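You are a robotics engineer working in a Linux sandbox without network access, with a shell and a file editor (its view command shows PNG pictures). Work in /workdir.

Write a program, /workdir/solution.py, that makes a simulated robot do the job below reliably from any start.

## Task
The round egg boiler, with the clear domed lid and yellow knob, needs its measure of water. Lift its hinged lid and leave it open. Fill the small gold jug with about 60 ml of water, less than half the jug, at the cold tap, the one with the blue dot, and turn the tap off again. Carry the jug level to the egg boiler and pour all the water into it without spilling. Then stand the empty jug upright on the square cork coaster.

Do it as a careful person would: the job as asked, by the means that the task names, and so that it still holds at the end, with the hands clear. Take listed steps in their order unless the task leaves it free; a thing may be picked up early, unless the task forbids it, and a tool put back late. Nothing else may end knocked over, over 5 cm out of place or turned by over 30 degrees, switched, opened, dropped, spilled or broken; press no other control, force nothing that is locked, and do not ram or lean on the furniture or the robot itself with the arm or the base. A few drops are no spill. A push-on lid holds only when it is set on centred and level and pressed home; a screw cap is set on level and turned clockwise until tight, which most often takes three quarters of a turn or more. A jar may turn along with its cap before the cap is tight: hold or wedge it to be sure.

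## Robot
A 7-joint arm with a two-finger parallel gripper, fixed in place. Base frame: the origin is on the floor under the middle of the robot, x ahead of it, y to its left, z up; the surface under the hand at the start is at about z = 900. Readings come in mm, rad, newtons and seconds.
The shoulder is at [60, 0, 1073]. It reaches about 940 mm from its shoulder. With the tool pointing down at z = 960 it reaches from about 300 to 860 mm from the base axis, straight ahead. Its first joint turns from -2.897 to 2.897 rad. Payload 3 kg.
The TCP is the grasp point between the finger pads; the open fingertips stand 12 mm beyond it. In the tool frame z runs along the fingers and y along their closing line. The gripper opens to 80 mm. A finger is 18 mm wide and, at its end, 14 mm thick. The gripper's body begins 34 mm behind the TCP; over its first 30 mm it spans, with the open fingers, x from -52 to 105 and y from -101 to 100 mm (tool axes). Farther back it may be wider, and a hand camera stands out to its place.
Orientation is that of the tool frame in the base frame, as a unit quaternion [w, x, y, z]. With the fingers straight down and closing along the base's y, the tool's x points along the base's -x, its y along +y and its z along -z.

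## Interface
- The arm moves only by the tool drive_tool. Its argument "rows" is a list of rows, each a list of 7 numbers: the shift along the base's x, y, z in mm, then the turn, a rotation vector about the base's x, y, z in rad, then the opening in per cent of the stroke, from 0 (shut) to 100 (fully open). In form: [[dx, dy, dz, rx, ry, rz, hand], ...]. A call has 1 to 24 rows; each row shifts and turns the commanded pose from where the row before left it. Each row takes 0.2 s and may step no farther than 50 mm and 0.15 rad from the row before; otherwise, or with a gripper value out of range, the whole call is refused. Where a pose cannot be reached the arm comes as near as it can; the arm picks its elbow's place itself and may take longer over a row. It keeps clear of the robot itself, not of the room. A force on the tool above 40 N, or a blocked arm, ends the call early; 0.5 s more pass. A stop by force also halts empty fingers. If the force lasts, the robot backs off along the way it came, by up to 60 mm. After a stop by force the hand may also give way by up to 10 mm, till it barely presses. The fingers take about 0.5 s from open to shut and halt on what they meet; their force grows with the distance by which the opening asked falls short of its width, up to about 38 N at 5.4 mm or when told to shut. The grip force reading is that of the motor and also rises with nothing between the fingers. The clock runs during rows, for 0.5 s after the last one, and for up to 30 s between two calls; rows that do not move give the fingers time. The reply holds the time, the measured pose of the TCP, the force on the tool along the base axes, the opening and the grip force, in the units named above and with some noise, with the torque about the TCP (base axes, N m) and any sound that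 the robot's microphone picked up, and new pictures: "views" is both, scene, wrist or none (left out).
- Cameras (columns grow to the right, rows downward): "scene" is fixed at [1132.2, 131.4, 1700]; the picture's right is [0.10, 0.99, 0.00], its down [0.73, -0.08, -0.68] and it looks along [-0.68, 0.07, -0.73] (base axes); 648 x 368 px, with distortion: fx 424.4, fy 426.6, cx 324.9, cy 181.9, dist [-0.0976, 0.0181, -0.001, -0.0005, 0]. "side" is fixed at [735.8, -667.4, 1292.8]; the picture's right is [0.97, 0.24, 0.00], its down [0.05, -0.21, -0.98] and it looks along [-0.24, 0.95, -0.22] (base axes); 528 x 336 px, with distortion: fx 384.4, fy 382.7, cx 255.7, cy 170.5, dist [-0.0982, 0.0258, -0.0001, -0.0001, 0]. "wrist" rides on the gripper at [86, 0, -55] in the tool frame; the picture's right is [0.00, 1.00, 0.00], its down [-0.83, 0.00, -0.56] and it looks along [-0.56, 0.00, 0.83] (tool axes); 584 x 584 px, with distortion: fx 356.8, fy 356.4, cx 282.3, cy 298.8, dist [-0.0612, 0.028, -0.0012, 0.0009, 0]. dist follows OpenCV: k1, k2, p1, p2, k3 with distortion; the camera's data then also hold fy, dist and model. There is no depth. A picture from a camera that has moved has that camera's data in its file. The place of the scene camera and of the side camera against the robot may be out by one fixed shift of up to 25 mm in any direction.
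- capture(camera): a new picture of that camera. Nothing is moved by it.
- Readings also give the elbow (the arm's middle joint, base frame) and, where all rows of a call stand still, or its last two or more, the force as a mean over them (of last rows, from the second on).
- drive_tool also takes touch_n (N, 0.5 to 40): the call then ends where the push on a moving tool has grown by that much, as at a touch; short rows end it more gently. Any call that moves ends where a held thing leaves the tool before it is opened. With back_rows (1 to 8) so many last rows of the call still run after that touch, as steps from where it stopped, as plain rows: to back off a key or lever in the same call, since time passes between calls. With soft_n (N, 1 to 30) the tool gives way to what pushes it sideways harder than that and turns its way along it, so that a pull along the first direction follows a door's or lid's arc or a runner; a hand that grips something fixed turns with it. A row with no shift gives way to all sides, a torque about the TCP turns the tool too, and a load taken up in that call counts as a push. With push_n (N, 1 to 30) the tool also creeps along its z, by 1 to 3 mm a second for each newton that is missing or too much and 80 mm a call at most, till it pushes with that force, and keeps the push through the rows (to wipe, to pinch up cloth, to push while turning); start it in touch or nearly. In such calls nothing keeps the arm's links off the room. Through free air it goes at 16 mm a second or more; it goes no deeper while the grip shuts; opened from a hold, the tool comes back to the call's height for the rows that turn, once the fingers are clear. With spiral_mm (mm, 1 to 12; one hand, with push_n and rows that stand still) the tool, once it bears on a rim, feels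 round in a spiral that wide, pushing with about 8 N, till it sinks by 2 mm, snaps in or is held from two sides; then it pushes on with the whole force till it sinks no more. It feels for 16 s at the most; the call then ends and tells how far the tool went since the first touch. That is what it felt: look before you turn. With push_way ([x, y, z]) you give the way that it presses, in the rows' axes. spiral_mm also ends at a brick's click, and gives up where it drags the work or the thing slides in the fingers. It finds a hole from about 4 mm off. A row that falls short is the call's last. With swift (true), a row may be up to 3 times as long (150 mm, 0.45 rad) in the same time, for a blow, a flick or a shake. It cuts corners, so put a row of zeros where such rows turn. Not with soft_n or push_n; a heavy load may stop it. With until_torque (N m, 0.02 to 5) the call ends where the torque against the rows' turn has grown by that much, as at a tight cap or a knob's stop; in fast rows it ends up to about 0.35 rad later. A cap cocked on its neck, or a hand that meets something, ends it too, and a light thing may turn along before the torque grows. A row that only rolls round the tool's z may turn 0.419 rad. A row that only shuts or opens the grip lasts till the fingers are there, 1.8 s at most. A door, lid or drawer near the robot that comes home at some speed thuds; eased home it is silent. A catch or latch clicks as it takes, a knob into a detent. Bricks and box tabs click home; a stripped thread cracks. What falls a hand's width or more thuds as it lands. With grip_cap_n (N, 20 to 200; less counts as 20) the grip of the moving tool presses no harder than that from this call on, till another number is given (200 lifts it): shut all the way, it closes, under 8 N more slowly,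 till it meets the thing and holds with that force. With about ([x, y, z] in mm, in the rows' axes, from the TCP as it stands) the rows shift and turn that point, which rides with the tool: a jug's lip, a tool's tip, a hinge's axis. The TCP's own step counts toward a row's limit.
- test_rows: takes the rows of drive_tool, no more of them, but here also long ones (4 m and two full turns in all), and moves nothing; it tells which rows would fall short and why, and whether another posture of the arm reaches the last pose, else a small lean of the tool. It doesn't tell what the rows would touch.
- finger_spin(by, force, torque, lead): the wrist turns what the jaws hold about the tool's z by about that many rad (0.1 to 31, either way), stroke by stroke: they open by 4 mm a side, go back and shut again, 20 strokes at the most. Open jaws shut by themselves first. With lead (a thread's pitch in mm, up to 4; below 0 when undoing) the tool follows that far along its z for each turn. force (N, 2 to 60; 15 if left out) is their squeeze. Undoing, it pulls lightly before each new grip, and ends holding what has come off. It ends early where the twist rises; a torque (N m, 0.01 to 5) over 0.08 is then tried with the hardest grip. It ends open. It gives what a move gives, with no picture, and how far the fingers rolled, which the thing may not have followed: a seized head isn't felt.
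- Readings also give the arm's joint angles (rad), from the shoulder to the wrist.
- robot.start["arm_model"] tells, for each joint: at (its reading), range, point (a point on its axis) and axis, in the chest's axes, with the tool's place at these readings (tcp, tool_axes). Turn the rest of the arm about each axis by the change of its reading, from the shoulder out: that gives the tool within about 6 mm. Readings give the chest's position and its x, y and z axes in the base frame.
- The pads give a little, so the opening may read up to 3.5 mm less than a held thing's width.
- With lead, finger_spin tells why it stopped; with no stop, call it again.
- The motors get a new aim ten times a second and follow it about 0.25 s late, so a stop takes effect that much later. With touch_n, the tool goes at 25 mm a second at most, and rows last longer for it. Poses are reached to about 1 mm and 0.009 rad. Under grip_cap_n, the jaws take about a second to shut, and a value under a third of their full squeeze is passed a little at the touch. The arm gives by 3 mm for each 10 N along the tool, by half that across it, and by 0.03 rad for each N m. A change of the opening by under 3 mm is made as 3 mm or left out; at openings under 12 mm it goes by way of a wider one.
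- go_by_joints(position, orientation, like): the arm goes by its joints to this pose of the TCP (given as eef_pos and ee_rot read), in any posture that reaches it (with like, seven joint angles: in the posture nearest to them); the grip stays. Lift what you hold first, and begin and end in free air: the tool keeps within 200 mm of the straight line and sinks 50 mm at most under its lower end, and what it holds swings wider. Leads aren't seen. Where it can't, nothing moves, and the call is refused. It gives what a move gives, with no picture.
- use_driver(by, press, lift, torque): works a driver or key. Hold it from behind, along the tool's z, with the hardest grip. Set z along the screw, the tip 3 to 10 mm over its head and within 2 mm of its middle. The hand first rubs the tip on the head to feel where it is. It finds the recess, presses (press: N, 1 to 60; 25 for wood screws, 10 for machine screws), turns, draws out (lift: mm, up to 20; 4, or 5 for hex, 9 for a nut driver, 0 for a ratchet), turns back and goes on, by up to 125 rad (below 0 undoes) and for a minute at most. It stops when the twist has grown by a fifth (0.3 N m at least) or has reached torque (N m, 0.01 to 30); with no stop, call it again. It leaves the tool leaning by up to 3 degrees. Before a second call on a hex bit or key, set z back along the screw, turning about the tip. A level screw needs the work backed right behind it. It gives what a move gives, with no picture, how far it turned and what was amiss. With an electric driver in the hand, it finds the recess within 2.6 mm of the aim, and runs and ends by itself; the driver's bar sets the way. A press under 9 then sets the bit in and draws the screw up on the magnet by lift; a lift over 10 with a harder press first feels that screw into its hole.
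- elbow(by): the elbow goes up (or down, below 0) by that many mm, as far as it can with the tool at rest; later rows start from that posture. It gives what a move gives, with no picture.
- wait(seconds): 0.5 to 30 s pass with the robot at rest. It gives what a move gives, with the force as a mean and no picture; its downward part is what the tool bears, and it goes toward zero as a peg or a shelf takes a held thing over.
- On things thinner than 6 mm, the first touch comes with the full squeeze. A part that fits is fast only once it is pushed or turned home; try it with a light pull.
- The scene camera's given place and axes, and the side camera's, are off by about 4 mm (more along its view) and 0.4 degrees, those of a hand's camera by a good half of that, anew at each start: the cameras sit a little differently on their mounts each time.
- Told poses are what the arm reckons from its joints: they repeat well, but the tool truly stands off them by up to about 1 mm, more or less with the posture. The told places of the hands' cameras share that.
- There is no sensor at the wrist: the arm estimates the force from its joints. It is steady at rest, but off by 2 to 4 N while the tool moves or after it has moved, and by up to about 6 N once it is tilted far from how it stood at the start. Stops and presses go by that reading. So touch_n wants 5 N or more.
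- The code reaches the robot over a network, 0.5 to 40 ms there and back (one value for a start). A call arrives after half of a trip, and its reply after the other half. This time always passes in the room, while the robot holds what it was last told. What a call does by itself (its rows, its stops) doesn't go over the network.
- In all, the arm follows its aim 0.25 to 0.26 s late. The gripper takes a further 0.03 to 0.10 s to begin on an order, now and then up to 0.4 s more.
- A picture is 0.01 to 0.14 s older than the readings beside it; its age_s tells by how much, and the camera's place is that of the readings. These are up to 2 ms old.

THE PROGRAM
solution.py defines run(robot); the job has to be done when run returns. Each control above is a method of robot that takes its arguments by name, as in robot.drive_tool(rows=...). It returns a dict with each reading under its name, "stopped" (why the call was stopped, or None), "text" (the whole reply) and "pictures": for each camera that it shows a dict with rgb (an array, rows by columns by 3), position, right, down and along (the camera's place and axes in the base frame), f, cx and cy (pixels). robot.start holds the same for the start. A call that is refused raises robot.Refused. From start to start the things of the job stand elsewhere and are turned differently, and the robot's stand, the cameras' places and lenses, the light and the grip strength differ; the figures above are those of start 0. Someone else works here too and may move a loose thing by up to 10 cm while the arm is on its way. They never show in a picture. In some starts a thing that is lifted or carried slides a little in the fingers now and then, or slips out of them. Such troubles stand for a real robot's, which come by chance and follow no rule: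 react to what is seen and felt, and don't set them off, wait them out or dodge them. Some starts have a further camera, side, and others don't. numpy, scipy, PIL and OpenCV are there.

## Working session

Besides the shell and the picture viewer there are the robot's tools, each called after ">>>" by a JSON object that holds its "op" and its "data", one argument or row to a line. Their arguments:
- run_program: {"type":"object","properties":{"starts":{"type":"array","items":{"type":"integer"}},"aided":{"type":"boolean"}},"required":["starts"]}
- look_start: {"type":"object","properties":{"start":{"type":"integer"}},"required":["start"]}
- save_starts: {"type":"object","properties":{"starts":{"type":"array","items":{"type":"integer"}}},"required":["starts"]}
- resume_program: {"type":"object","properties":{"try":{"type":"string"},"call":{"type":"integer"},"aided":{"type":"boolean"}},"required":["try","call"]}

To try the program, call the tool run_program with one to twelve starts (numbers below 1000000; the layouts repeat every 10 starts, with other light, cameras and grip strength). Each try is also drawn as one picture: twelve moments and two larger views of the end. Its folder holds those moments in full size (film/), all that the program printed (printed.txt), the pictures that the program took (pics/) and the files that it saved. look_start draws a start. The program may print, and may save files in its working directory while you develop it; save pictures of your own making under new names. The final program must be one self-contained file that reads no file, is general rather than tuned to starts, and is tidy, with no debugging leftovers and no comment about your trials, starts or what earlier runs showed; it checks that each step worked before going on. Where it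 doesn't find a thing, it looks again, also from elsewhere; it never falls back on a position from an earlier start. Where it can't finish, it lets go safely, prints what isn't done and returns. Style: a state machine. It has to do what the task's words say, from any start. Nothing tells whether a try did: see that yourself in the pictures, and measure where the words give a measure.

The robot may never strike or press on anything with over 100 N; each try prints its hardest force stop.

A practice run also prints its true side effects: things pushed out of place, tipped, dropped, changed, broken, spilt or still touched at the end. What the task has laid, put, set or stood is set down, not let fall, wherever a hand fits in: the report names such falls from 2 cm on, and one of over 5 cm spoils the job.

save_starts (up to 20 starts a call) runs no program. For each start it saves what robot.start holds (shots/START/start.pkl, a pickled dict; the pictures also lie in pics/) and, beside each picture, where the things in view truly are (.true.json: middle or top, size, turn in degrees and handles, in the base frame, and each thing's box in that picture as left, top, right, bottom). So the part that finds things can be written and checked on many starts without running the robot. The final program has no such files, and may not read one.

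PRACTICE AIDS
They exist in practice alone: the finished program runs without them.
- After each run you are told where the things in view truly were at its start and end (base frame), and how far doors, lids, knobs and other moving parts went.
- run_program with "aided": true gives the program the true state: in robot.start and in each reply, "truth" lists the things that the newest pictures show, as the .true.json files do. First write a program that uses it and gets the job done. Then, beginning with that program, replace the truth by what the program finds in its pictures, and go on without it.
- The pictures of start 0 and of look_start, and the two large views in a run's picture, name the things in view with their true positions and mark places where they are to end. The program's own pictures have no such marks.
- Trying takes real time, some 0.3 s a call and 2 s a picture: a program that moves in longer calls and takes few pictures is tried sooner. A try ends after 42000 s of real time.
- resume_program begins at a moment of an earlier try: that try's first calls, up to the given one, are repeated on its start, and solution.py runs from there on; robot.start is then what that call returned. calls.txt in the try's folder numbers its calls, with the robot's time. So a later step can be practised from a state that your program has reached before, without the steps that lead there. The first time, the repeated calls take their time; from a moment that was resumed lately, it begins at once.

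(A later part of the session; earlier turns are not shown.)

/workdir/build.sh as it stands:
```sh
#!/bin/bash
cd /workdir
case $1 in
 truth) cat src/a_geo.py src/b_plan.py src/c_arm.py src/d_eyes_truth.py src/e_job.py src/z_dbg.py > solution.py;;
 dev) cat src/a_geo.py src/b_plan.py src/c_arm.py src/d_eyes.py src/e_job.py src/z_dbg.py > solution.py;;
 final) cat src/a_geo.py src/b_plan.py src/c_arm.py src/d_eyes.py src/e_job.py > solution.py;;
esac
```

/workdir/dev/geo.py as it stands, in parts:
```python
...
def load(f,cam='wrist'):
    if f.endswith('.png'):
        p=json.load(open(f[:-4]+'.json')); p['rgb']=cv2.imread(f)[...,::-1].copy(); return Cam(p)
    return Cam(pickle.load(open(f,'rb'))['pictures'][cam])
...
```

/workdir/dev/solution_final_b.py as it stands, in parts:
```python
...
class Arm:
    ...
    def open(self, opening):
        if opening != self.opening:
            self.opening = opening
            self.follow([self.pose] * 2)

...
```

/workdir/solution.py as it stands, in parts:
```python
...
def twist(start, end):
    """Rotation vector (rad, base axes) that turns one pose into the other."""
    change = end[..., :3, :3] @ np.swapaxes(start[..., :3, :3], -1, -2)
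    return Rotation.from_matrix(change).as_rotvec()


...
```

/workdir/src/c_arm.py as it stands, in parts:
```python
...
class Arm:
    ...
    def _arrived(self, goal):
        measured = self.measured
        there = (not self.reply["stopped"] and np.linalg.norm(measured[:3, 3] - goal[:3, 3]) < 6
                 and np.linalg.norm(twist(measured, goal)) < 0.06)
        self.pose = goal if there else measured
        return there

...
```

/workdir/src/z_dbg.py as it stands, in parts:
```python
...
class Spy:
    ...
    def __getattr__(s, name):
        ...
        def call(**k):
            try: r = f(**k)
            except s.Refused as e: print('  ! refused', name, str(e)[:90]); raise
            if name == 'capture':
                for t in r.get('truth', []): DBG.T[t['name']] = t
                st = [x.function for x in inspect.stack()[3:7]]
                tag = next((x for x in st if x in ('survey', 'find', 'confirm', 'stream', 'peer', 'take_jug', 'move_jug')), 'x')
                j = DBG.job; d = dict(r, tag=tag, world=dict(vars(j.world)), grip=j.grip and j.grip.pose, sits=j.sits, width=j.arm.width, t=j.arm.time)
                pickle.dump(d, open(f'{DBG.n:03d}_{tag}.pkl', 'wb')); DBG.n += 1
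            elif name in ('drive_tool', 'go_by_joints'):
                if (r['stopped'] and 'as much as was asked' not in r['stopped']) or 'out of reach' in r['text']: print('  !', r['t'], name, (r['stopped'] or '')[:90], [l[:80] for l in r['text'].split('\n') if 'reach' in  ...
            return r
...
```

>>> {"op": "run_program", "data": {
  "starts": [89,90,91,93,94,95,96,97,98,112],
  "aided": true
}}

```text
start 89: the program ran to its end; ended at 257 s after 184 calls; force stops 0; side effects: none; picture: runs/042_start89/film.png
truly, at the start (base frame, mm): egg boiler lid middle [527.0, -568.0, 1014.0], turned to -0.0 degrees (shut 0.0, open 95.0); gilt cream jug middle [371.0, -813.0, 943.0], turned -179.0 degrees; egg boiler middle [523.0, -566.0, 935.0], turned -105.0 degrees; cork coaster middle [333.0, -596.0, 902.0], turned 143.0 degrees
truly, at the end (base frame, mm): egg boiler lid middle [656.0, -605.0, 1062.0], turned to 89.8 degrees (shut 0.0, open 95.0); gilt cream jug middle [322.0, -598.0, 948.0], turned -155.0 degrees; egg boiler middle [524.0, -569.0, 935.0], turned -105.0 degrees; cork coaster middle [333.0, -596.0, 902.0], turned 143.0 degrees; egg boiler switch middle [437.0, -533.0, 932.0], turned to 0.0 degrees (shut 0.0, open 18.0); cold tap middle [755.0, -350.0, 1035.0], turned to -0.0 degrees (shut 0.0, open 90.0); egg boiler cord middle [696.0, -698.0, 909.0]
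truly, parts that move: egg boiler lid turns from 0 (shut) to 95 (open) degrees: -0 at the start, -0 to 89.8 on the way, 89.8 at the end; hot tap turns from 0 (shut) to 90 (open) degrees: 0 at the start, 0 to 0 on the way, 0 at the end; cold tap turns from 0 (shut) to 90 (open) degrees: 0 at the start, 0 to 7.9 on the way, -0 at the end; third net curtain turns from -4 (shut) to 80 (open) degrees: -0 at the start, -0 to -0 on the way, -0 at the end; egg boiler switch turns from 0 (shut) to 18 (open) degrees: 0 at the start, 0 to 0 on the way, 0 at the end; soap drawer slides from 0 (shut) to 180 (open) mm: 0 at the start, 0 to 0 on the way, 0 at the end; round mirror turns from -25 (shut) to 15 (open) degrees: -0 at the start, -0 to -0 on the way, -0 at the end; washer programme dial turns from 0 (shut) to 225 (open) degrees: -0 at the start, -0 to -0 on the way, -0 at the end
[0 survey] [21 open_lid] lid 0/-0.0 [41 open_lid] lid 37/36.9 [64 open_lid] lid 90/89.8 [69 open_tap] [72 shift_jug] shift_jug: the jug has been moved
[77 recover] [80 open_tap] stream True lever 8.0/7.9 [102 fill_jug] water 60 flow 4.4 n 12 slid 5/3 slid 6/4 [158 gauge] seen 62 seen 64 [164 shut_tap] stream False lever 0.0/-0.0 [185 pour] lid 91/89.8 slid 5/4 [246 check] wet False lid 91/89.8 Done: about 61 ml poured.

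start 90: the program ran to its end; ended at 257 s after 175 calls; force stops 0; side effects: none; picture: runs/042_start90/film.png
truly, at the start (base frame, mm): egg boiler lid middle [733.0, 177.0, 1014.0], turned to -0.0 degrees (shut 0.0, open 95.0); gilt cream jug middle [763.0, -60.0, 943.0], turned -62.0 degrees; egg boiler middle [729.0, 179.0, 935.0], turned -119.0 degrees; cork coaster middle [478.0, 52.0, 902.0], turned 56.0 degrees
truly, at the end (base frame, mm): egg boiler lid middle [849.0, 108.0, 1062.0], turned to 89.6 degrees (shut 0.0, open 95.0); gilt cream jug middle [489.0, 33.0, 948.0], turned -53.0 degrees; egg boiler middle [731.0, 177.0, 935.0], turned -120.0 degrees; cork coaster middle [478.0, 52.0, 902.0], turned 56.0 degrees; egg boiler switch middle [657.0, 234.0, 932.0], turned to 0.0 degrees (shut 0.0, open 18.0); egg boiler plug middle [862.0, 284.0, 922.0], turned 45.0 degrees; egg boiler cord middle [920.0, 163.0, 916.0]; cold tap middle [640.0, 499.0, 1035.0], turned to -0.0 degrees (shut 0.0, open 90.0)
truly, parts that move: egg boiler lid turns from 0 (shut) to 95 (open) degrees: -0 at the start, -0 to 89.6 on the way, 89.6 at the end; cold tap turns from 0 (shut) to 90 (open) degrees: 0 at the start, 0 to 8.7 on the way, -0 at the end; hot tap turns from 0 (shut) to 90 (open) degrees: 0 at the start, 0 to 0 on the way, 0 at the end; egg boiler switch turns from 0 (shut) to 18 (open) degrees: 0 at the start, 0 to 0 on the way, 0 at the end; third net curtain turns from -4 (shut) to 80 (open) degrees: -0 at the start, -0 to -0 on the way, -0 at the end; round mirror turns from -25 (shut) to 15 (open) degrees: -0 at the start, -0 to -0 on the way, -0 at the end; soap drawer slides from 0 (shut) to 180 (open) mm: 0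 at the start, 0 to 0 on the way, 0 at the end; washer programme dial turns from 0 (shut) to 225 (open) degrees: -0 at the start, -0 to -0 on the way, -0 at the end
[0 survey] [10 open_lid] lid 0/-0.0 [32 open_lid] lid 44/44.8 [53 open_lid] (boiler off 6mm -0deg) lid 88/89.5 [58 open_tap] [61 shift_jug] shift_jug: the jug has been moved
[71 recover] [74 open_tap] stream True lever 7.7/8.7 [96 fill_jug] water 60 flow 4.8 n 11 [149 gauge] seen 61 seen 66 [155 shut_tap] stream False lever -0.6/-0.0 [174 pour] lid 89/89.5 [244 check] wet False lid 89/89.6 Done: about 61 ml poured.

start 91: the program ran to its end; ended at 227 s after 165 calls; force stops 0; side effects: none; picture: runs/042_start91/film.png
truly, at the start (base frame, mm): egg boiler lid middle [365.0, 616.0, 1014.0], turned to -0.0 degrees (shut 0.0, open 95.0); gilt cream jug middle [468.0, 422.0, 943.0], turned -60.0 degrees; egg boiler middle [366.0, 612.0, 935.0], turned 12.0 degrees; cork coaster middle [316.0, 428.0, 902.0], turned -166.0 degrees
truly, at the end (base frame, mm): egg boiler lid middle [341.0, 746.0, 1062.0], turned to 89.0 degrees (shut 0.0, open 95.0); gilt cream jug middle [322.0, 416.0, 948.0], turned -61.0 degrees; egg boiler middle [369.0, 614.0, 935.0], turned 12.0 degrees; cork coaster middle [316.0, 428.0, 902.0], turned -166.0 degrees; egg boiler switch middle [377.0, 520.0, 932.0], turned to 0.0 degrees (shut 0.0, open 18.0); egg boiler cord middle [410.0, 770.0, 934.0]; cold tap middle [100.0, 805.0, 1035.0], turned to -0.0 degrees (shut 0.0, open 90.0); egg boiler plug middle [416.0, 810.0, 921.0], turned 86.0 degrees
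truly, parts that move: egg boiler lid turns from 0 (shut) to 95 (open) degrees: -0 at the start, -0 to 89 on the way, 89 at the end; egg boiler switch turns from 0 (shut) to 18 (open) degrees: 0 at the start, 0 to 0 on the way, 0 at the end; cold tap turns from 0 (shut) to 90 (open) degrees: 0 at the start, 0 to 8.7 on the way, -0 at the end; hot tap turns from 0 (shut) to 90 (open) degrees: 0 at the start, 0 to 0 on the way, 0 at the end; third net curtain turns from -4 (shut) to 80 (open) degrees: -0 at the start, -0 to -0 on the way, -0 at the end; soap drawer slides from 0 (shut) to 180 (open) mm: 0 at the start, 0 to 0 on the way, 0 at the end; round mirror turns from -25 (shut) to 15 (open) degrees: -0 at the start, -0 to -0 on the way, -0 at the end; washer programme dial turns from 0 (shut) to 225 (open) degrees: -0 at the start, -0 to -0 on the way, -0 at the end
[0 survey] [8 open_lid] lid 0/-0.0 [27 open_lid] lid 45/44.9 [48 open_lid] lid 87/89.0 [51 open_tap] stream True lever 8.2/8.7 [75 fill_jug] water 60 flow 4.9 n 11 [127 gauge] seen 62 seen 66 [133 shut_tap] stream False lever -0.4/-0.0 [153 pour] lid 87/89.0 slid 8/5 [217 check] wet False lid 87/89.0 Done: about 62 ml poured.

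start 93: the program ran to its end; ended at 241 s after 171 calls; force stops 0; side effects: none; picture: runs/042_start93/film.png
truly, at the start (base frame, mm): egg boiler lid middle [565.0, -583.0, 1014.0], turned to -0.0 degrees (shut 0.0, open 95.0); gilt cream jug middle [258.0, -698.0, 943.0], turned -168.0 degrees; egg boiler middle [561.0, -582.0, 935.0], turned -96.0 degrees; cork coaster middle [258.0, -527.0, 902.0], turned 163.0 degrees; egg boiler switch middle [469.0, -560.0, 932.0], turned to 0.0 degrees (shut 0.0, open 18.0)
truly, at the end (base frame, mm): egg boiler lid middle [698.0, -596.0, 1061.0], turned to 90.8 degrees (shut 0.0, open 95.0); gilt cream jug middle [266.0, -514.0, 948.0], turned 51.0 degrees; egg boiler middle [561.0, -581.0, 935.0], turned -96.0 degrees; cork coaster middle [258.0, -527.0, 902.0], turned 163.0 degrees; egg boiler switch middle [469.0, -559.0, 932.0], turned to 0.0 degrees (shut 0.0, open 18.0); cold tap middle [705.0, -300.0, 1035.0], turned to -0.0 degrees (shut 0.0, open 90.0); egg boiler plug middle [710.0, -612.0, 921.0], turned 0.0 degrees; egg boiler cord middle [678.0, -677.0, 923.0]; tied bunch of daffodils middle [918.0, -373.0, 1087.0], turned 0.0 degrees
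truly, parts that move: egg boiler lid turns from 0 (shut) to 95 (open) degrees: -0 at the start, -0 to 90.8 on the way, 90.8 at the end; egg boiler switch turns from 0 (shut) to 18 (open) degrees: 0 at the start, 0 to 0 on the way, 0 at the end; cold tap turns from 0 (shut) to 90 (open) degrees: 0 at the start, 0 to 8.2 on the way, -0 at the end; hot tap turns from 0 (shut) to 90 (open) degrees: 0 at the start, 0 to 0 on the way, 0 at the end; third net curtain turns from -4 (shut) to 80 (open) degrees: -0 at the start, -0 to -0 on the way, -0 at the end; soap drawer slides from 0 (shut) to 180 (open) mm: 0 at the start, 0 to 0 on the way, 0 at the end; round mirror turns from -25 (shut) to 15 (open) degrees: -0 at the start, -0 to -0 on the way, -0 at the end; second net curtain turns from -4 (shut) to 80 (open) degrees: -0 at the start, -0 to -0 on the way, -0 at the end
[0 survey] [13 open_lid] lid 0/-0.0 [32 open_lid] lid 37/37.5 [56 open_lid] lid 94/90.7 [62 open_tap] stream True lever 8.2/7.8 [85 fill_jug] slid 4/0 water 60 flow 4.1 n 13 [139 gauge] seen 56 seen 61 [146 shut_tap] stream False lever -0.4/-0.0 [166 pour] lid 94/90.7 slid 6/3 [231 check] wet False lid 94/90.8 Done: about 60 ml poured.

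start 94: the program ran to its end; ended at 242 s after 172 calls; force stops 0; side effects: none; picture: runs/042_start94/film.png
truly, at the start (base frame, mm): egg boiler lid middle [762.0, 368.0, 1014.0], turned to -0.0 degrees (shut 0.0, open 95.0); gilt cream jug middle [589.0, 132.0, 943.0], turned -31.0 degrees; egg boiler middle [758.0, 369.0, 935.0], turned -115.0 degrees; cork coaster middle [434.0, 248.0, 902.0], turned 39.0 degrees
truly, at the end (base frame, mm): egg boiler lid middle [883.0, 316.0, 1061.0], turned to 90.2 degrees (shut 0.0, open 95.0); gilt cream jug middle [444.0, 235.0, 948.0], turned -56.0 degrees; egg boiler middle [758.0, 372.0, 935.0], turned -114.0 degrees; cork coaster middle [434.0, 248.0, 902.0], turned 39.0 degrees; egg boiler switch middle [678.0, 421.0, 932.0], turned to 0.0 degrees (shut 0.0, open 18.0); egg boiler cord middle [856.0, 444.0, 915.0]; egg boiler plug middle [721.0, 566.0, 922.0], turned 46.0 degrees; kitchen roll middle [1029.0, 230.0, 1026.0], turned 45.0 degrees
truly, parts that move: egg boiler lid turns from 0 (shut) to 95 (open) degrees: -0 at the start, -0 to 90.2 on the way, 90.2 at the end; cold tap turns from 0 (shut) to 90 (open) degrees: 0 at the start, 0 to 8.1 on the way, -0 at the end; hot tap turns from 0 (shut) to 90 (open) degrees: 0 at the start, 0 to 0 on the way, 0 at the end; egg boiler switch turns from 0 (shut) to 18 (open) degrees: 0 at the start, 0 to 0 on the way, 0 at the end; round mirror turns from -25 (shut) to 15 (open) degrees: -0 at the start, -0 to -0 on the way, -0 at the end; washer programme dial turns from 0 (shut) to 225 (open) degrees: -0 at the start, -0 to -0 on the way, -0 at the end; third net curtain turns from -4 (shut) to 80 (open) degrees: -0 at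 the start, -0 to -0 on the way, -0 at the end; soap drawer slides from 0 (shut) to 180 (open) mm: 0 at the start, 0 to 0 on the way, 0 at the end
[0 survey] [20 open_lid] lid 0/-0.0 [39 open_lid] lid 36/36.8 [62 open_lid] lid 87/90.1 [67 open_tap] stream True lever 8.2/8.1 [92 fill_jug] water 60 flow 4.3 n 12 [142 gauge] seen 58 seen 62 [148 shut_tap] stream False lever -0.2/-0.0 [165 pour] lid 88/90.1 [230 check] wet False lid 88/90.2 Done: about 60 ml poured.

start 95: the program ran to its end; ended at 233 s after 162 calls; force stops 0; side effects: none; picture: runs/042_start95/film.png
truly, at the start (base frame, mm): egg boiler lid middle [540.0, 585.0, 1014.0], turned to -0.0 degrees (shut 0.0, open 95.0); gilt cream jug middle [567.0, 387.0, 943.0], turned -32.0 degrees; egg boiler middle [544.0, 584.0, 935.0], turned 77.0 degrees; cork coaster middle [233.0, 386.0, 902.0], turned -90.0 degrees
truly, at the end (base frame, mm): egg boiler lid middle [406.0, 624.0, 1060.0], turned to 91.4 degrees (shut 0.0, open 95.0); gilt cream jug middle [248.0, 396.0, 948.0], turned 35.0 degrees; egg boiler middle [538.0, 583.0, 935.0], turned 73.0 degrees; cork coaster middle [233.0, 386.0, 902.0], turned -90.0 degrees; egg boiler switch middle [624.0, 544.0, 932.0], turned to 0.0 degrees (shut 0.0, open 18.0); egg boiler cord middle [396.0, 670.0, 922.0]; egg boiler plug middle [368.0, 760.0, 920.0], turned 88.0 degrees
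truly, parts that move: egg boiler lid turns from 0 (shut) to 95 (open) degrees: -0 at the start, -0 to 91.4 on the way, 91.4 at the end; cold tap turns from 0 (shut) to 90 (open) degrees: 0 at the start, 0 to 8.1 on the way, -0 at the end; hot tap turns from 0 (shut) to 90 (open) degrees: 0 at the start, 0 to 0 on the way, 0 at the end; third net curtain turns from -4 (shut) to 80 (open) degrees: -0 at the start, -0 to -0 on the way, -0 at the end; egg boiler switch turns from 0 (shut) to 18 (open) degrees: 0 at the start, 0 to 0 on the way, 0 at the end; round mirror turns from -25 (shut) to 15 (open) degrees: -0 at the start, -0 to -0 on the way, -0 at the end; washer programme dial turns from 0 (shut) to 225 (open) degrees: -0 at the start, -0 to -0 on the way, -0 at the end; soap drawer slides from 0 (shut) to 180 (open) mm: 0 at the start, 0 to 0 on the way, 0 at the end
[0 survey] [15 open_lid] lid 0/-0.0 [41 open_lid] lid 91/91.4 [47 open_tap] stream True lever 8.3/8.1 [74 fill_jug] water 60 flow 5.0 n 10 [127 gauge] seen 53 seen 55 [133 shut_tap] stream False lever 0.2/-0.0 [155 pour] lid 91/91.4 [220 check] wet False lid 90/91.4 Done: about 56 ml poured.

start 96: the program ran to its end; ended at 264 s after 187 calls; force stops 0; side effects: none; picture: runs/042_start96/film.png
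truly, at the start (base frame, mm): egg boiler lid middle [554.0, 437.0, 1014.0], turned to -0.0 degrees (shut 0.0, open 95.0); gilt cream jug middle [297.0, 351.0, 943.0], turned -46.0 degrees; egg boiler middle [550.0, 437.0, 935.0], turned -88.0 degrees; cork coaster middle [143.0, 354.0, 902.0], turned 155.0 degrees
truly, at the end (base frame, mm): egg boiler lid middle [686.0, 439.0, 1063.0], turned to 88.5 degrees (shut 0.0, open 95.0); gilt cream jug middle [162.0, 360.0, 948.0], turned 17.0 degrees; egg boiler middle [551.0, 437.0, 935.0], turned -89.0 degrees; cork coaster middle [143.0, 354.0, 902.0], turned 155.0 degrees; egg boiler switch middle [458.0, 448.0, 932.0], turned to 0.0 degrees (shut 0.0, open 18.0); kitchen roll middle [817.0, 301.0, 1026.0], turned 45.0 degrees; egg boiler cord middle [654.0, 543.0, 916.0]; egg boiler plug middle [509.0, 637.0, 922.0], turned 45.0 degrees; round mirror middle [760.0, 718.0, 1151.0], turned to -0.0 degrees (shut -25.0, open 15.0); kitchen roll holder middle [817.0, 301.0, 1057.0], turned 45.0 degrees
truly, parts that move: egg boiler lid turns from 0 (shut) to 95 (open) degrees: -0 at the start, -0 to 88.5 on the way, 88.5 at the end; egg boiler switch turns from 0 (shut) to 18 (open) degrees: 0 at the start, 0 to 0 on the way, 0 at the end; cold tap turns from 0 (shut) to 90 (open) degrees: 0 at the start, 0 to 8.4 on the way, -0 at the end; hot tap turns from 0 (shut) to 90 (open) degrees: 0 at the start, 0 to 0 on the way, 0 at the end; third net curtain turns from -4 (shut) to 80 (open) degrees: -0 at the start, -0 to -0 on the way, -0 at the end; round mirror turns from -25 (shut) to 15 (open) degrees: -0 at the start, -0 to -0 on the way, -0 at the end; second net curtain turns from -4 (shut) to 80 (open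) degrees: -0 at the start, -0 to -0 on the way, -0 at the end; soap drawer slides from 0 (shut) to 180 (open) mm: 0 at the start, 0 to 0 on the way, 0 at the end
[0 survey] survey: cannot find the taps, coaster
[29 recover] [29 survey] [39 open_lid] lid 0/-0.0 [59 open_lid] lid 44/43.8 [81 open_lid] lid 88/88.4 [86 open_tap] stream True lever 8.0/8.4 [110 fill_jug] water 63 flow 4.5 n 13 [161 gauge] seen 66 seen 72 [168 shut_tap] stream False lever -0.4/-0.0 [187 pour] lid 89/88.4 [251 check] wet False lid 89/88.5 Done: about 67 ml poured.

start 97: the program ran to its end; ended at 251 s after 175 calls; force stops 0; side effects: none; picture: runs/042_start97/film.png
truly, at the start (base frame, mm): egg boiler lid middle [640.0, 354.0, 1014.0], turned to -0.0 degrees (shut 0.0, open 95.0); gilt cream jug middle [469.0, 94.0, 943.0], turned 113.0 degrees; egg boiler middle [637.0, 357.0, 935.0], turned -137.0 degrees; cork coaster middle [385.0, 302.0, 902.0], turned 17.0 degrees; egg boiler switch middle [582.0, 434.0, 932.0], turned to 0.0 degrees (shut 0.0, open 18.0)
truly, at the end (base frame, mm): egg boiler lid middle [734.0, 261.0, 1063.0], turned to 87.9 degrees (shut 0.0, open 95.0); gilt cream jug middle [395.0, 288.0, 948.0], turned -47.0 degrees; egg boiler middle [639.0, 354.0, 935.0], turned -135.0 degrees; cork coaster middle [385.0, 302.0, 902.0], turned 18.0 degrees; egg boiler switch middle [581.0, 429.0, 932.0], turned to 0.0 degrees (shut 0.0, open 18.0); egg boiler cord middle [793.0, 354.0, 916.0]; egg boiler plug middle [721.0, 496.0, 922.0], turned 45.0 degrees
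truly, parts that move: egg boiler lid turns from 0 (shut) to 95 (open) degrees: -0 at the start, -0 to 87.9 on the way, 87.9 at the end; egg boiler switch turns from 0 (shut) to 18 (open) degrees: 0 at the start, 0 to 0 on the way, 0 at the end; cold tap turns from 0 (shut) to 90 (open) degrees: 0 at the start, 0 to 7.8 on the way, -0 at the end; hot tap turns from 0 (shut) to 90 (open) degrees: 0 at the start, 0 to 0 on the way, 0 at the end; third net curtain turns from -4 (shut) to 80 (open) degrees: -0 at the start, -0 to -0 on the way, -0 at the end; round mirror turns from -25 (shut) to 15 (open) degrees: -0 at the start, -0 to -0 on the way, -0 at the end; soap drawer slides from 0 (shut) to 180 (open) mm: 0 at the start, 0 to 0 on the way, 0 at the end; washer programme dial turns from 0 (shut) to 225 (open) degrees: -0 at the start, -0 to -0 on the way, -0 at the end
[0 survey] [12 open_lid] lid 0/-0.0 [36 open_lid] lid 55/54.7 [58 open_lid] lid 87/87.9 [62 open_tap] stream True lever 8.1/7.8 [86 fill_jug] fill_jug: the jug has been moved
[95 recover] [97 fill_jug] slid 13/13 water 60 flow 5.1 n 10 slid 5/5 [151 gauge] seen 52 seen 54 [156 shut_tap] stream False lever 0.2/-0.0 [175 pour] lid 87/87.9 [240 check] wet False lid 86/87.9 Done: about 55 ml poured.

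start 98: the program ran to its end; ended at 247 s after 172 calls; force stops 0; side effects: none; picture: runs/042_start98/film.png
truly, at the start (base frame, mm): egg boiler lid middle [510.0, 603.0, 1014.0], turned to -0.0 degrees (shut 0.0, open 95.0); gilt cream jug middle [684.0, 494.0, 943.0], turned -92.0 degrees; egg boiler middle [510.0, 598.0, 935.0], turned -12.0 degrees; cork coaster middle [464.0, 317.0, 902.0], turned 154.0 degrees
truly, at the end (base frame, mm): egg boiler lid middle [538.0, 731.0, 1062.0], turned to 89.3 degrees (shut 0.0, open 95.0); gilt cream jug middle [479.0, 310.0, 948.0], turned -22.0 degrees; egg boiler middle [509.0, 599.0, 935.0], turned -13.0 degrees; cork coaster middle [464.0, 317.0, 902.0], turned 154.0 degrees; egg boiler switch middle [477.0, 511.0, 932.0], turned to 0.0 degrees (shut 0.0, open 18.0); egg boiler plug middle [462.0, 760.0, 921.0], turned 91.0 degrees; egg boiler cord middle [569.0, 755.0, 949.0]; cold tap middle [150.0, 755.0, 1035.0], turned to -0.0 degrees (shut 0.0, open 90.0)
truly, parts that move: egg boiler lid turns from 0 (shut) to 95 (open) degrees: -0 at the start, -0 to 89.3 on the way, 89.3 at the end; cold tap turns from 0 (shut) to 90 (open) degrees: 0 at the start, 0 to 8.1 on the way, -0 at the end; hot tap turns from 0 (shut) to 90 (open) degrees: 0 at the start, 0 to 0 on the way, 0 at the end; third net curtain turns from -4 (shut) to 80 (open) degrees: -0 at the start, -0 to -0 on the way, -0 at the end; egg boiler switch turns from 0 (shut) to 18 (open) degrees: 0 at the start, 0 to 0 on the way, 0 at the end; round mirror turns from -25 (shut) to 15 (open) degrees: -0 at the start, -0 to -0 on the way, -0 at the end; soap drawer slides from 0 (shut) to 180 (open) mm: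 0 at the start, 0 to 0 on the way, 0 at the end; second net curtain turns from -4 (shut) to 80 (open) degrees: -0 at the start, -0 to -0 on the way, -0 at the end
[0 survey] [18 open_lid] lid 0/-0.0 [37 open_lid] lid 37/37.4 (gap 8@2/13 arm 54) [61 open_lid] lid 88/89.2 [65 open_tap] stream True lever 8.1/7.7 [87 fill_jug] slid 5/4 water 60 flow 4.0 n 13 slid 7/8 [146 gauge] seen 63 seen 66 [153 shut_tap] stream False lever -0.2/-0.0 [172 pour] lid 88/89.2 slid 7/7 [236 check] wet False lid 88/89.3 Done: about 63 ml poured.

start 112: the program ran to its end; ended at 260 s after 188 calls; force stops 0; side effects: none; picture: runs/042_start112/film.png
truly, at the start (base frame, mm): egg boiler lid middle [351.0, 646.0, 1014.0], turned to -0.0 degrees (shut 0.0, open 95.0); gilt cream jug middle [453.0, 387.0, 943.0], turned -25.0 degrees; egg boiler middle [355.0, 644.0, 935.0], turned 74.0 degrees; cork coaster middle [292.0, 449.0, 904.0], turned 35.0 degrees
truly, at the end (base frame, mm): egg boiler lid middle [219.0, 689.0, 1060.0], turned to 91.5 degrees (shut 0.0, open 95.0); gilt cream jug middle [303.0, 433.0, 949.0], turned -59.0 degrees; egg boiler middle [351.0, 645.0, 935.0], turned 72.0 degrees; cork coaster middle [292.0, 449.0, 904.0], turned 35.0 degrees; egg boiler switch middle [436.0, 605.0, 932.0], turned to 0.0 degrees (shut 0.0, open 18.0); cold tap middle [100.0, 805.0, 1035.0], turned to -0.0 degrees (shut 0.0, open 90.0); egg boiler cord middle [347.0, 773.0, 946.0]; egg boiler plug middle [411.0, 810.0, 922.0], turned 90.0 degrees
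truly, parts that move: egg boiler lid turns from 0 (shut) to 95 (open) degrees: -0 at the start, -0 to 91.5 on the way, 91.5 at the end; egg boiler switch turns from 0 (shut) to 18 (open) degrees: 0 at the start, 0 to 0 on the way, 0 at the end; cold tap turns from 0 (shut) to 90 (open) degrees: 0 at the start, 0 to 7.2 on the way, -0 at the end; hot tap turns from 0 (shut) to 90 (open) degrees: 0 at the start, 0 to 0 on the way, 0 at the end; third net curtain turns from -4 (shut) to 80 (open) degrees: -0 at the start, -0 to -0 on the way, -0 at the end; round mirror turns from -25 (shut) to 15 (open) degrees: -0 at the start, -0 to -0 on the way, -0 at the end; soap drawer slides from 0 (shut) to 180 (open) mm: 0 at the start, 0 to 0 on the way, 0 at the end
[0 survey] [19 open_lid] lid 0/-0.0 [46 open_lid] lid 92/91.4 [51 open_tap] open_tap: the arm did not get there (out of reach)
[72 recover] [76 open_tap] stream True lever 7.7/6.4 [95 fill_jug] water 60 flow 2.8 n 20 [157 gauge] seen 58 seen 62 [163 shut_tap] stream False lever 0.9/-0.0 [185 pour] lid 92/91.4 slid 4/5 [249 check] wet False lid 92/91.5 Done: about 60 ml poured.
```

```bash
cd /workdir; awk '$2>55 && $2<92 {print $1,$2,$4}' runs/042_start112/calls.txt | sed 's/drive_tool/d/;s/go_by_joints/g/;s/capture/C/;s/wait/w/' | tr '\n' ';'; python3 - <<'E'
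import pickle,glob,numpy as np
np.set_printoptions(precision=2,suppress=True)
for f in sorted(glob.glob('/workdir/runs/042_start112/0[01]*.pkl'))[6:16]:
    d=pickle.load(open(f,'rb')); print(f[-14:],d['t'],d['world']['taps'][:2,3],d['world']['lever'],[(t['pivot'],t['now']) for t in d.get('truth',[]) if t['name']=='cold tap'])
E
```

```text
35 56.0 g;36 57.5 g;37 57.5 C;38 60.9 d;39 63.1 g;40 65.2 g;41 67.3 d;42 69.4 d;43 71.3 d;44 72.2 d;45 73.7 d;46 75.0 d;47 76.3 d;48 77.3 d;49 78.4 g;50 80.5 d;51 82.7 d;52 84.6 d;53 86.0 d;54 87.5 d;55 88.8 d;56 89.9 d;06_confirm.pkl 34.5 [ 98.47 812.2 ] 0.0 [([100.0, 816.0, 903.0], 0.0)]
07_confirm.pkl 35.5 [ 98.47 812.2 ] 0.0 [([100.0, 816.0, 903.0], 0.0)]
08_confirm.pkl 36.6 [ 98.47 812.2 ] 0.0 [([100.0, 816.0, 903.0], 0.0)]
2/009_find.pkl 51.2 [ 98.47 812.2 ] 0.0 [([100.0, 816.0, 903.0], 0.0)]
2/010_find.pkl 57.5 [ 98.47 812.2 ] 0.0 []
011_stream.pkl 94.7 [101.12 811.9 ] 7.687196037237326 [([100.0, 816.0, 903.0], 6.4)]
2/012_find.pkl 99.5 [101.12 811.9 ] 7.687196037237326 []
13_confirm.pkl 108.1 [101.12 811.9 ] 7.687196037237326 []
14_confirm.pkl 109.4 [101.12 811.9 ] 7.687196037237326 []
15_confirm.pkl 110.3 [101.12 811.9 ] 7.687196037237326 []
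```

```bash
cd /workdir; python3 - <<'E'
p='src/c_arm.py'; s=open(p).read()
s=s.replace("goal[:3, 3]) < 6\n","goal[:3, 3]) < 9\n").replace("np.linalg.norm(twist(measured, goal)) < 0.06)","np.linalg.norm(twist(measured, goal)) < 0.09)")
open(p,'w').write(s)
E
./build.sh final; cp solution.py dev/solution_final_c.py; grep -n -A5 "def _arrived" solution.py; python3 - <<'E'
s=open('/workdir/solution.py').read(); L=s.split('\n'); compile(s,'s','exec'); print(len(L), max(map(len,L)), [w for w in ('DBG','pickle','truth') if w in s])
E
```

```text
584:    def _arrived(self, goal):
585-        measured = self.measured
586-        there = (not self.reply["stopped"] and np.linalg.norm(measured[:3, 3] - goal[:3, 3]) < 9
587-                 and np.linalg.norm(twist(measured, goal)) < 0.09)
588-        self.pose = goal if there else measured
589-        return there
1423 114 []
```

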